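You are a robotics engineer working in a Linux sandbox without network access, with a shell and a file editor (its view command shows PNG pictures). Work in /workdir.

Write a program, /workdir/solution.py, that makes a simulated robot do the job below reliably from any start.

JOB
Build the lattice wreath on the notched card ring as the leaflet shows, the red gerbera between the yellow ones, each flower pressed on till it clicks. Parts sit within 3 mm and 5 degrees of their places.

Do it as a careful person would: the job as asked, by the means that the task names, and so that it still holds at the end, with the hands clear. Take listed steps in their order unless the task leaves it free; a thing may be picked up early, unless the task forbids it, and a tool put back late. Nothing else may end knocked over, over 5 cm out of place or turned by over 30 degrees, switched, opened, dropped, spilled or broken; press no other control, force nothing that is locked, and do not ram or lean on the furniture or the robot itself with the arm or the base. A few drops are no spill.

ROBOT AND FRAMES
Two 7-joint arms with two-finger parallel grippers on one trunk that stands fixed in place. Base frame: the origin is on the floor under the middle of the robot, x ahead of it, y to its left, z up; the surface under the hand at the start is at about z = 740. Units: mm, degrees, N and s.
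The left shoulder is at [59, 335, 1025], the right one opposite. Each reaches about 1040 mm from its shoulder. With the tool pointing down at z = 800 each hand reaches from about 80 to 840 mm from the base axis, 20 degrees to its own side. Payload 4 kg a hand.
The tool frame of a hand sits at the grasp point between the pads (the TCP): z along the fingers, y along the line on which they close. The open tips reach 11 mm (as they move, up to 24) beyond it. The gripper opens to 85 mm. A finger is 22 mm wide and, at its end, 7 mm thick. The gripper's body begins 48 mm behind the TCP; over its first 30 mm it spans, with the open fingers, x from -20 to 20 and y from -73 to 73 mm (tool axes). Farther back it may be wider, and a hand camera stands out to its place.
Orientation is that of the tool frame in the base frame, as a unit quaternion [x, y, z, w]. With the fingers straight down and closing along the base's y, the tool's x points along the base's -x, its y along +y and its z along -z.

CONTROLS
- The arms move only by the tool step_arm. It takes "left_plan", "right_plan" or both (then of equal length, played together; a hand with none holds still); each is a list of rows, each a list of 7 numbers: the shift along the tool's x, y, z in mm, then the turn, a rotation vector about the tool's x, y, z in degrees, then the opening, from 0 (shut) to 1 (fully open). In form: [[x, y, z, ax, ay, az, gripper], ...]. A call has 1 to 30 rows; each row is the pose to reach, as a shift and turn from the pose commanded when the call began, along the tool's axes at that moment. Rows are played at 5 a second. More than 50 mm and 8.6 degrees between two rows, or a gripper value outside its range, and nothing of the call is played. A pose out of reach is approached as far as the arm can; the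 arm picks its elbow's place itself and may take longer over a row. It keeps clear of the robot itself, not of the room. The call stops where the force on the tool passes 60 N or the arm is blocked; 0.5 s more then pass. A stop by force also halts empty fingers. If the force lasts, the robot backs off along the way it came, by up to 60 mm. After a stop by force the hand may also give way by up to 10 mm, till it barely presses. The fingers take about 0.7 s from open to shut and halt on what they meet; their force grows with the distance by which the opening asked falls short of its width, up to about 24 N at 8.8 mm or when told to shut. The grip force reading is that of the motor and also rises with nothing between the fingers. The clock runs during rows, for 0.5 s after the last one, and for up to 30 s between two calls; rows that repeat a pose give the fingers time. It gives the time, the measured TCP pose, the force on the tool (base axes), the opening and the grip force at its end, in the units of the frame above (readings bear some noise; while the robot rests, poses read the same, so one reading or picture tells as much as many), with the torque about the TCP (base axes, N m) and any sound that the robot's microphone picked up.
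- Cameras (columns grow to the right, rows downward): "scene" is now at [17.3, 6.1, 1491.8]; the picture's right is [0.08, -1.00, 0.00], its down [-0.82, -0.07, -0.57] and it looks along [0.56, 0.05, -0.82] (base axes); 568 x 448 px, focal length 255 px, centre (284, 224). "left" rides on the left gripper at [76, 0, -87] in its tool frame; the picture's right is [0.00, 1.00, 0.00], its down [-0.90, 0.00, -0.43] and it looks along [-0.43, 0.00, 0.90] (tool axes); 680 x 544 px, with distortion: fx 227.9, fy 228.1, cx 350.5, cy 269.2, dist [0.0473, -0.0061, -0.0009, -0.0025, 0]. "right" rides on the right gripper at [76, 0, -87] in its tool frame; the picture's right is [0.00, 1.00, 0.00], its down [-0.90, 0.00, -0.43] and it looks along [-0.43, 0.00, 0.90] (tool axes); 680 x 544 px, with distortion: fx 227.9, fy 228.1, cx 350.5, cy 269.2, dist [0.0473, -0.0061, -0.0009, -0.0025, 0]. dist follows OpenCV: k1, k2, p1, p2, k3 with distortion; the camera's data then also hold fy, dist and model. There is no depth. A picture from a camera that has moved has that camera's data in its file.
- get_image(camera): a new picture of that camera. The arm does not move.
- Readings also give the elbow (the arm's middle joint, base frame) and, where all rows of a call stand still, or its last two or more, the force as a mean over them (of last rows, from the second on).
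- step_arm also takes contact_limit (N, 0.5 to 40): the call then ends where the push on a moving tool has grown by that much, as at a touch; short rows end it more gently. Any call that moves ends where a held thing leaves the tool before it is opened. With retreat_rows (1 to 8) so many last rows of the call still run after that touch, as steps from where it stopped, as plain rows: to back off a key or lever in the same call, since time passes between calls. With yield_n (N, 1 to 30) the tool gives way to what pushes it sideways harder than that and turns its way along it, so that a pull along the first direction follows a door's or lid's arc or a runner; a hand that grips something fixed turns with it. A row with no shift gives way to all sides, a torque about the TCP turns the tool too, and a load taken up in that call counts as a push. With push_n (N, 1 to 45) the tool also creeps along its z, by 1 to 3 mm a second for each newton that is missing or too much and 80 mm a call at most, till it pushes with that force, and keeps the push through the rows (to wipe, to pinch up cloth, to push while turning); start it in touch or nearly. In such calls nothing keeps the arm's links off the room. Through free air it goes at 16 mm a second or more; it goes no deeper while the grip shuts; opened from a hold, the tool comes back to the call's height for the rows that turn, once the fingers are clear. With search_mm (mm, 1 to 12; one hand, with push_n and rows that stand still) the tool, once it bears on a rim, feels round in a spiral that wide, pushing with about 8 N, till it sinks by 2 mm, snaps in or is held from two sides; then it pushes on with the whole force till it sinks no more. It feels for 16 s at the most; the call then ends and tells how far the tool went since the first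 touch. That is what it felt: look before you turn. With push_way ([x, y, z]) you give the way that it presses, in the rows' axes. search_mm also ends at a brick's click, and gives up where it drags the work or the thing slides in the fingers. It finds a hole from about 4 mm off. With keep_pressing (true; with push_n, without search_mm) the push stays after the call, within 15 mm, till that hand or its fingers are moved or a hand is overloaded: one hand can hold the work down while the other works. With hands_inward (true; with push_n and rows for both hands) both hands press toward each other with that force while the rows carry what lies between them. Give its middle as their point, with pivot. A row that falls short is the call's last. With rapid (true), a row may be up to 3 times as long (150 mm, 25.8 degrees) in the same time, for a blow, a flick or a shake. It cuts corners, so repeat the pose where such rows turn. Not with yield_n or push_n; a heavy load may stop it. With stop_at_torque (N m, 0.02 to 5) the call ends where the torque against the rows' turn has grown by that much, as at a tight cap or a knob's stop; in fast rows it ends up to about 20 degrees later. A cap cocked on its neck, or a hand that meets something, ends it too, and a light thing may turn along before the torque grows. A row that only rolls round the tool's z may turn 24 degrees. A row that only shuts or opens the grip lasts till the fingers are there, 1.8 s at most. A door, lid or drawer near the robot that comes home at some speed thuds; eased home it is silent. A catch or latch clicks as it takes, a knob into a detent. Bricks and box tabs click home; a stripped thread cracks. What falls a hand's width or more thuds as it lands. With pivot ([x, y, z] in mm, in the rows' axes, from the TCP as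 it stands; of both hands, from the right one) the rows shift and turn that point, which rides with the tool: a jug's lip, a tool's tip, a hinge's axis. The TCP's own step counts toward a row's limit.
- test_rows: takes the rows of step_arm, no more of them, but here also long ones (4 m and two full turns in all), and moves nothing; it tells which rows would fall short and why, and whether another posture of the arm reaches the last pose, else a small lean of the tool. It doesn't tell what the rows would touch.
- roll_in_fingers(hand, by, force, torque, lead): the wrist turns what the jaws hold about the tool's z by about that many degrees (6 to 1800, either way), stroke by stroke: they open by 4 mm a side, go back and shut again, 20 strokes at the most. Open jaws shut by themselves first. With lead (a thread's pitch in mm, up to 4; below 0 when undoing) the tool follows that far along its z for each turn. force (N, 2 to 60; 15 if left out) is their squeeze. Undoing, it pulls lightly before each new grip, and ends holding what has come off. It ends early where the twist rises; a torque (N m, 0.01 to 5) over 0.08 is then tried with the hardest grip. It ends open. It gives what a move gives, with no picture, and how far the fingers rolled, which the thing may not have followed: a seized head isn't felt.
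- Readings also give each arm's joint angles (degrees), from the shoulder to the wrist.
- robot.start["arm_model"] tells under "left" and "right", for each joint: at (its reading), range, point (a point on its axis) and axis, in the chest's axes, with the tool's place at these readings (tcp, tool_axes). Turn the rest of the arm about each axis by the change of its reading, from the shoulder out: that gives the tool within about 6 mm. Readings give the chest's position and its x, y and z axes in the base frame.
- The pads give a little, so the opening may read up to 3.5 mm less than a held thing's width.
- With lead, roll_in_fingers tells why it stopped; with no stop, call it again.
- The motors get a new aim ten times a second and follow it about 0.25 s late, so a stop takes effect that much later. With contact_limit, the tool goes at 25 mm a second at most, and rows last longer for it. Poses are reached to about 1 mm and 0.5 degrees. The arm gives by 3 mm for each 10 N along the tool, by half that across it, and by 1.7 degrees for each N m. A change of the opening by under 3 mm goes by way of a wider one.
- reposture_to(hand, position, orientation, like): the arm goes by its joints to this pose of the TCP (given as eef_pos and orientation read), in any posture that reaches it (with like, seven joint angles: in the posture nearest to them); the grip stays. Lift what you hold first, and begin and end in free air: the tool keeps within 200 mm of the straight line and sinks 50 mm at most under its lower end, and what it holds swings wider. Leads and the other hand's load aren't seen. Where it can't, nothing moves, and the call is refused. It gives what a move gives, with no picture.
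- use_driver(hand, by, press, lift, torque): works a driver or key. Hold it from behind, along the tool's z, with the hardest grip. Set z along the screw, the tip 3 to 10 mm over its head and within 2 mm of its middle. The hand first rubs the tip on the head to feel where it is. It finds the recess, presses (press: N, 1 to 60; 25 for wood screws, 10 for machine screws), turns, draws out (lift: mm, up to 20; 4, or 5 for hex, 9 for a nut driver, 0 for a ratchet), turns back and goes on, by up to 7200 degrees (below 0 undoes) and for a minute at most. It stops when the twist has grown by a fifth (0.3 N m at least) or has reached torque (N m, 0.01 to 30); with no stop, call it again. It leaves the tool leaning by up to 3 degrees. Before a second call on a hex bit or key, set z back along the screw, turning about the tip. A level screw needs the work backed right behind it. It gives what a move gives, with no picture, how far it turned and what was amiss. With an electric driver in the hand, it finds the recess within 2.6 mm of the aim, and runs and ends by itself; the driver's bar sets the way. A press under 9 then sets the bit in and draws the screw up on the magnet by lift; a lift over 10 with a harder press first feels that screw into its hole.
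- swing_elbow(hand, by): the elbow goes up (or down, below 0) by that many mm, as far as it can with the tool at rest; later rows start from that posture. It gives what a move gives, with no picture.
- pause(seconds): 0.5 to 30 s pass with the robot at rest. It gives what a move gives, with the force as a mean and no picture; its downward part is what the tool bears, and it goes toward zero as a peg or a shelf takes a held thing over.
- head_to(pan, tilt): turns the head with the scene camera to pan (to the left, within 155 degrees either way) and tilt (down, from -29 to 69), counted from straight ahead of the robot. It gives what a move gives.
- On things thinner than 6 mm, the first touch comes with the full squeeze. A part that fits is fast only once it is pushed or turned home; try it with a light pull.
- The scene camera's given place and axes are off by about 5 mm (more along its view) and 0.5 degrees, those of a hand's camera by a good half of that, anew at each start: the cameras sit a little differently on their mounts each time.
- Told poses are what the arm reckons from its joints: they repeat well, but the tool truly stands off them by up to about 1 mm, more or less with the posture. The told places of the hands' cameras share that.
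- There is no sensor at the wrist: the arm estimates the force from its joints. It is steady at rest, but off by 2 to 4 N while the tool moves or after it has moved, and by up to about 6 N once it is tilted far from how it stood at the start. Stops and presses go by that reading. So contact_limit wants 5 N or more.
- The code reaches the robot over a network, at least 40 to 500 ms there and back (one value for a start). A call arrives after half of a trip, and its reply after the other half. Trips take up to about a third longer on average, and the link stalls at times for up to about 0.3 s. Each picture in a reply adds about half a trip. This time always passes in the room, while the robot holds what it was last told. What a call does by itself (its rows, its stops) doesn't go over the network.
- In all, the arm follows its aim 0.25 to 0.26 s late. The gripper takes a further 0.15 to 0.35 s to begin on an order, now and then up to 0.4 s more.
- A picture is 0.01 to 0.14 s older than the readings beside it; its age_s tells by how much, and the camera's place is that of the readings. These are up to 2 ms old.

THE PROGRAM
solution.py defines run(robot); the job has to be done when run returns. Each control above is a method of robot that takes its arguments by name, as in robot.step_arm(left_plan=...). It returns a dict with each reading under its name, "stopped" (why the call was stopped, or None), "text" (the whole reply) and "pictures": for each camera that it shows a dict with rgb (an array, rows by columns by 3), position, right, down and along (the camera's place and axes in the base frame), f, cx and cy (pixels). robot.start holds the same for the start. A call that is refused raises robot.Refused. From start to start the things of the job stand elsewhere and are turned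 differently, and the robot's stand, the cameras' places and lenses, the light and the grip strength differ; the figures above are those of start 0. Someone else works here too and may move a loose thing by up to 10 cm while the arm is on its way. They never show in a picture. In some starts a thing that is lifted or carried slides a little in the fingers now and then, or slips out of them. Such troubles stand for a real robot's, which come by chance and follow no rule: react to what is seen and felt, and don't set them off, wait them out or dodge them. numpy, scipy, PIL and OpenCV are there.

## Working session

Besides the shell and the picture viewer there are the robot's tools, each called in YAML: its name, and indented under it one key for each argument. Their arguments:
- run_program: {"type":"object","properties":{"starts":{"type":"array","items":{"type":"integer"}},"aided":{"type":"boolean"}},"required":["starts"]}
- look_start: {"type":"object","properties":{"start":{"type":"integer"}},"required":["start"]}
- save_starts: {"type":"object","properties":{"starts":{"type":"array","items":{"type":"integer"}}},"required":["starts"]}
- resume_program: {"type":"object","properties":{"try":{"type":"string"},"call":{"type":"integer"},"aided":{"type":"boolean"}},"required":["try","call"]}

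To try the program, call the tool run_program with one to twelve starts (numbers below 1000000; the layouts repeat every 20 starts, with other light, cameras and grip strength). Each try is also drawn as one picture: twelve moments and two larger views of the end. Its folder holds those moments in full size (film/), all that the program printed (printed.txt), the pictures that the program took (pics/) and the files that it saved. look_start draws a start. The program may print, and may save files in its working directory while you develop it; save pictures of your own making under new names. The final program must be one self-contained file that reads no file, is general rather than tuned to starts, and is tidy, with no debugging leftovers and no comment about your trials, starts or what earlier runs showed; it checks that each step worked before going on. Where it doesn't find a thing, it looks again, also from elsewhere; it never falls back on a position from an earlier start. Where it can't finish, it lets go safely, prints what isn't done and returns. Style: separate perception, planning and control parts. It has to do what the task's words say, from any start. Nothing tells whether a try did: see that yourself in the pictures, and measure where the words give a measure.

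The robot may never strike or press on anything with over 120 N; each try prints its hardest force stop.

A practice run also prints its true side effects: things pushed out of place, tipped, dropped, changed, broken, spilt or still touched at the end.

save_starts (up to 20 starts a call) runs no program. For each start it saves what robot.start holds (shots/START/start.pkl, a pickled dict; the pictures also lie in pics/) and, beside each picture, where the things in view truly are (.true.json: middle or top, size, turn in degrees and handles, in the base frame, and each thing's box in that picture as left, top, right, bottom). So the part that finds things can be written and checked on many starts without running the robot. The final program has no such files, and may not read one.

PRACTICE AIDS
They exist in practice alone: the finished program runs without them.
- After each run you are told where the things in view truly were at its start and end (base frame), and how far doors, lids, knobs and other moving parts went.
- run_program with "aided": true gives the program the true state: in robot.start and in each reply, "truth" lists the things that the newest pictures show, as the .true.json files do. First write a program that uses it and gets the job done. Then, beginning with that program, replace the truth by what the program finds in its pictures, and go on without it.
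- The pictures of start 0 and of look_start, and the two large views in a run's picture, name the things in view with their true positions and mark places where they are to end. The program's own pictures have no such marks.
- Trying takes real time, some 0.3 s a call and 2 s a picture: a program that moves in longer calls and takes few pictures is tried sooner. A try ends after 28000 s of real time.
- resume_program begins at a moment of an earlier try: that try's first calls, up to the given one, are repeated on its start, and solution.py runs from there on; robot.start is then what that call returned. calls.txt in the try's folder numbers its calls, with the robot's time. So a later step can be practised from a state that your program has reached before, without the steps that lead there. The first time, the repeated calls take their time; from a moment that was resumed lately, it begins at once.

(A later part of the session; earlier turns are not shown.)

View /workdir/tmp/o.png

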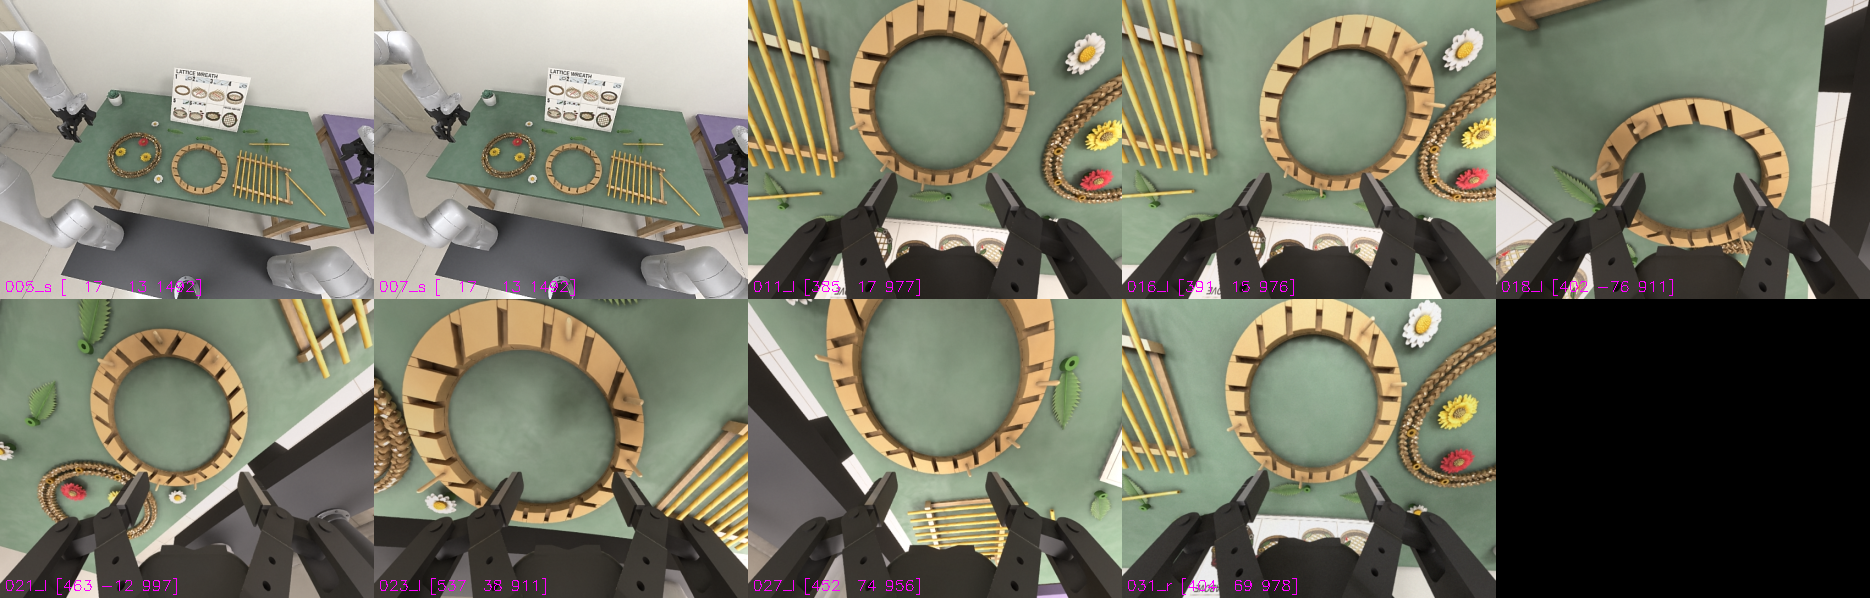

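```bash
cd /workdir; cmp solution.py runs/047_start2087/solution.py && cmp solution.py runs/046_start2064/solution.py && echo same; grep -n -i "trial\|debug\|TODO\|FIXME\|earlier run\|start [0-9]\|layout\|truth\|aided\|practice\|imwrite\|imread\|open(" solution.py; echo ---; grep -n "print(" solution.py; echo ---; grep -n "^# " solution.py | head -40; echo ---; sed -n 1,8p solution.py; tail -45 solution.py; echo ---; grep -H "Trouble" runs/04[67]_*/printed.txt
```

```text
same
---
367:    def footprint(self, height, scale):
523:    grid = view.footprint(RING_HEIGHT - 4, 0.33)
551:    grid = view.footprint(0, 0.2)
852:    grid = view.footprint(10, 0.8)
1052:    grid = view.footprint(5, 0.4)
1255:    grid = view.footprint(PETAL_HEIGHT, 0.6)
1376:    grid = view.footprint(PLAIT_HEIGHT, 0.25)
1953:    grid = view.footprint(0, 0.25)
2279:                print(f"Trouble with {what}: {trouble}")
2327:                    print(f"Trouble getting the {arm.hand} hand ready: {trouble}")
2336:                print(f"Trouble taking the {hand} hand away: {trouble}")
2803:        print("The wreath is built.")
2805:        print(f"Stopped: {reason}. Not done: {job.left_to_do()}.")
---
16:# ======================================================================================
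17:# Model: the kit, the robot and a little geometry
18:# ======================================================================================
42:# What the leaflet shows, by peg: the fern's turn from the outward direction, the flower.
254:# ======================================================================================
255:# Perception: pictures
256:# ======================================================================================
494:# ======================================================================================
495:# Perception: the leaflet, the ring, the lattice in it, and the hand cameras' seats
496:# ======================================================================================
846:# ======================================================================================
847:# Perception: sticks
848:# ======================================================================================
1040:# ======================================================================================
1041:# Perception: ferns
1042:# ======================================================================================
1237:# ======================================================================================
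1238:# Perception: flowers
1239:# ======================================================================================
1343:# ======================================================================================
1344:# Perception: the plait
1345:# ======================================================================================
1445:# ======================================================================================
1446:# Planning: tool poses for looking, gripping and placing, and the ways between them
1447:# ======================================================================================
1967:# ======================================================================================
1968:# Control: one arm with its gripper and camera
1969:# ======================================================================================
2228:# ======================================================================================
2229:# The job
2230:# ======================================================================================
---
"""Builds the lattice wreath: two layers of sticks, the plait, four ferns, five flowers.

The file has five parts: the model of the kit and the robot, perception, planning,
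control, and the job that ties them together. Units are mm, degrees and newtons.
"""
from dataclasses import dataclass, replace
from functools import cached_property
from itertools import chain, product

    def straighten_fern(self, peg, hand=None):
        """Checks that the leaf points its way. If not, the fingers nudge it onto the plait."""
        arm = self.use(hand or nearer_hand(self.ring(PEGS[peg])))
        for tolerance in (1.7, 2.1, 2.5):
            fern = self.sight_seated_fern(arm, peg)
            seat = self.ring @ fern_seat(peg)
            if abs(wrap(fern.yaw - seat.yaw)) < tolerance:
                return
            arm.nudge_between(leaf_straddle(arm.hand, seat, arm.aim), LEAF_WIDTH)
        raise Setback("it doesn't point its way")

    def sight_seated_fern(self, arm, peg):
        """The frame of the fern on this peg, seen from above it or else from over the lattice."""
        for inward in (0, 45):
            over = self.ring(fern_seat(peg)([45, 0, 0]) - unit(PEGS[peg]) * inward)
            arm.travel(look_pose(arm.hand, over - heading(arm.yaw) * 15, 110, arm.yaw),
                       FULL_OPENING)
            view = self.watch_ring(arm)
            frame, match = fit_leaf([view], self.ring @ fern_seat(peg), False)
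            if match > 0.4 and (peg in self.flowers or peg_shows(view, self.ring, peg)):
                return frame
        raise Setback("it doesn't show on its peg")

    def add_flower(self, peg):
        seats = spun(flower_seat(peg), range(-60, 61, 15))
        arm, choice = self.fetch_for_peg(FLOWER_COLOURS[peg], seats)
        self.push_onto_peg(arm, seats[choice], 6.0, 12.0)
        if not arm.clicked:
            arm.feel(arm.aim.moved(-UP * 8), 15.0)
        if not arm.clicked:
            raise Setback("it didn't click")
        self.flowers.append(peg)
        arm.release()


def run(robot):
    job = Job(robot)
    try:
        job.build()
        print("The wreath is built.")
    except Exception as reason:
        print(f"Stopped: {reason}. Not done: {job.left_to_do()}.")
    finally:
        job.withdraw()
---
runs/046_start2068/printed.txt:Trouble with a short stick: it slipped out of the fingers
runs/046_start2068/printed.txt:Trouble with a fern: it slipped out of the fingers
runs/046_start2070/printed.txt:Trouble with a fern: the fingers closed to 0 mm, not 16
runs/046_start2070/printed.txt:Trouble with a fern: it slipped out of the fingers
runs/046_start2075/printed.txt:Trouble with a fern: it slipped out of the fingers
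runs/047_start2076/printed.txt:Trouble with a short stick: the fingers closed to 0 mm, not 7
runs/047_start2076/printed.txt:Trouble with a fern: it slipped out of the fingers
runs/047_start2076/printed.txt:Trouble with a red flower: it slipped out of the fingers
runs/047_start2080/printed.txt:Trouble with a yellow flower: the fingers closed to 0 mm, not 55
```

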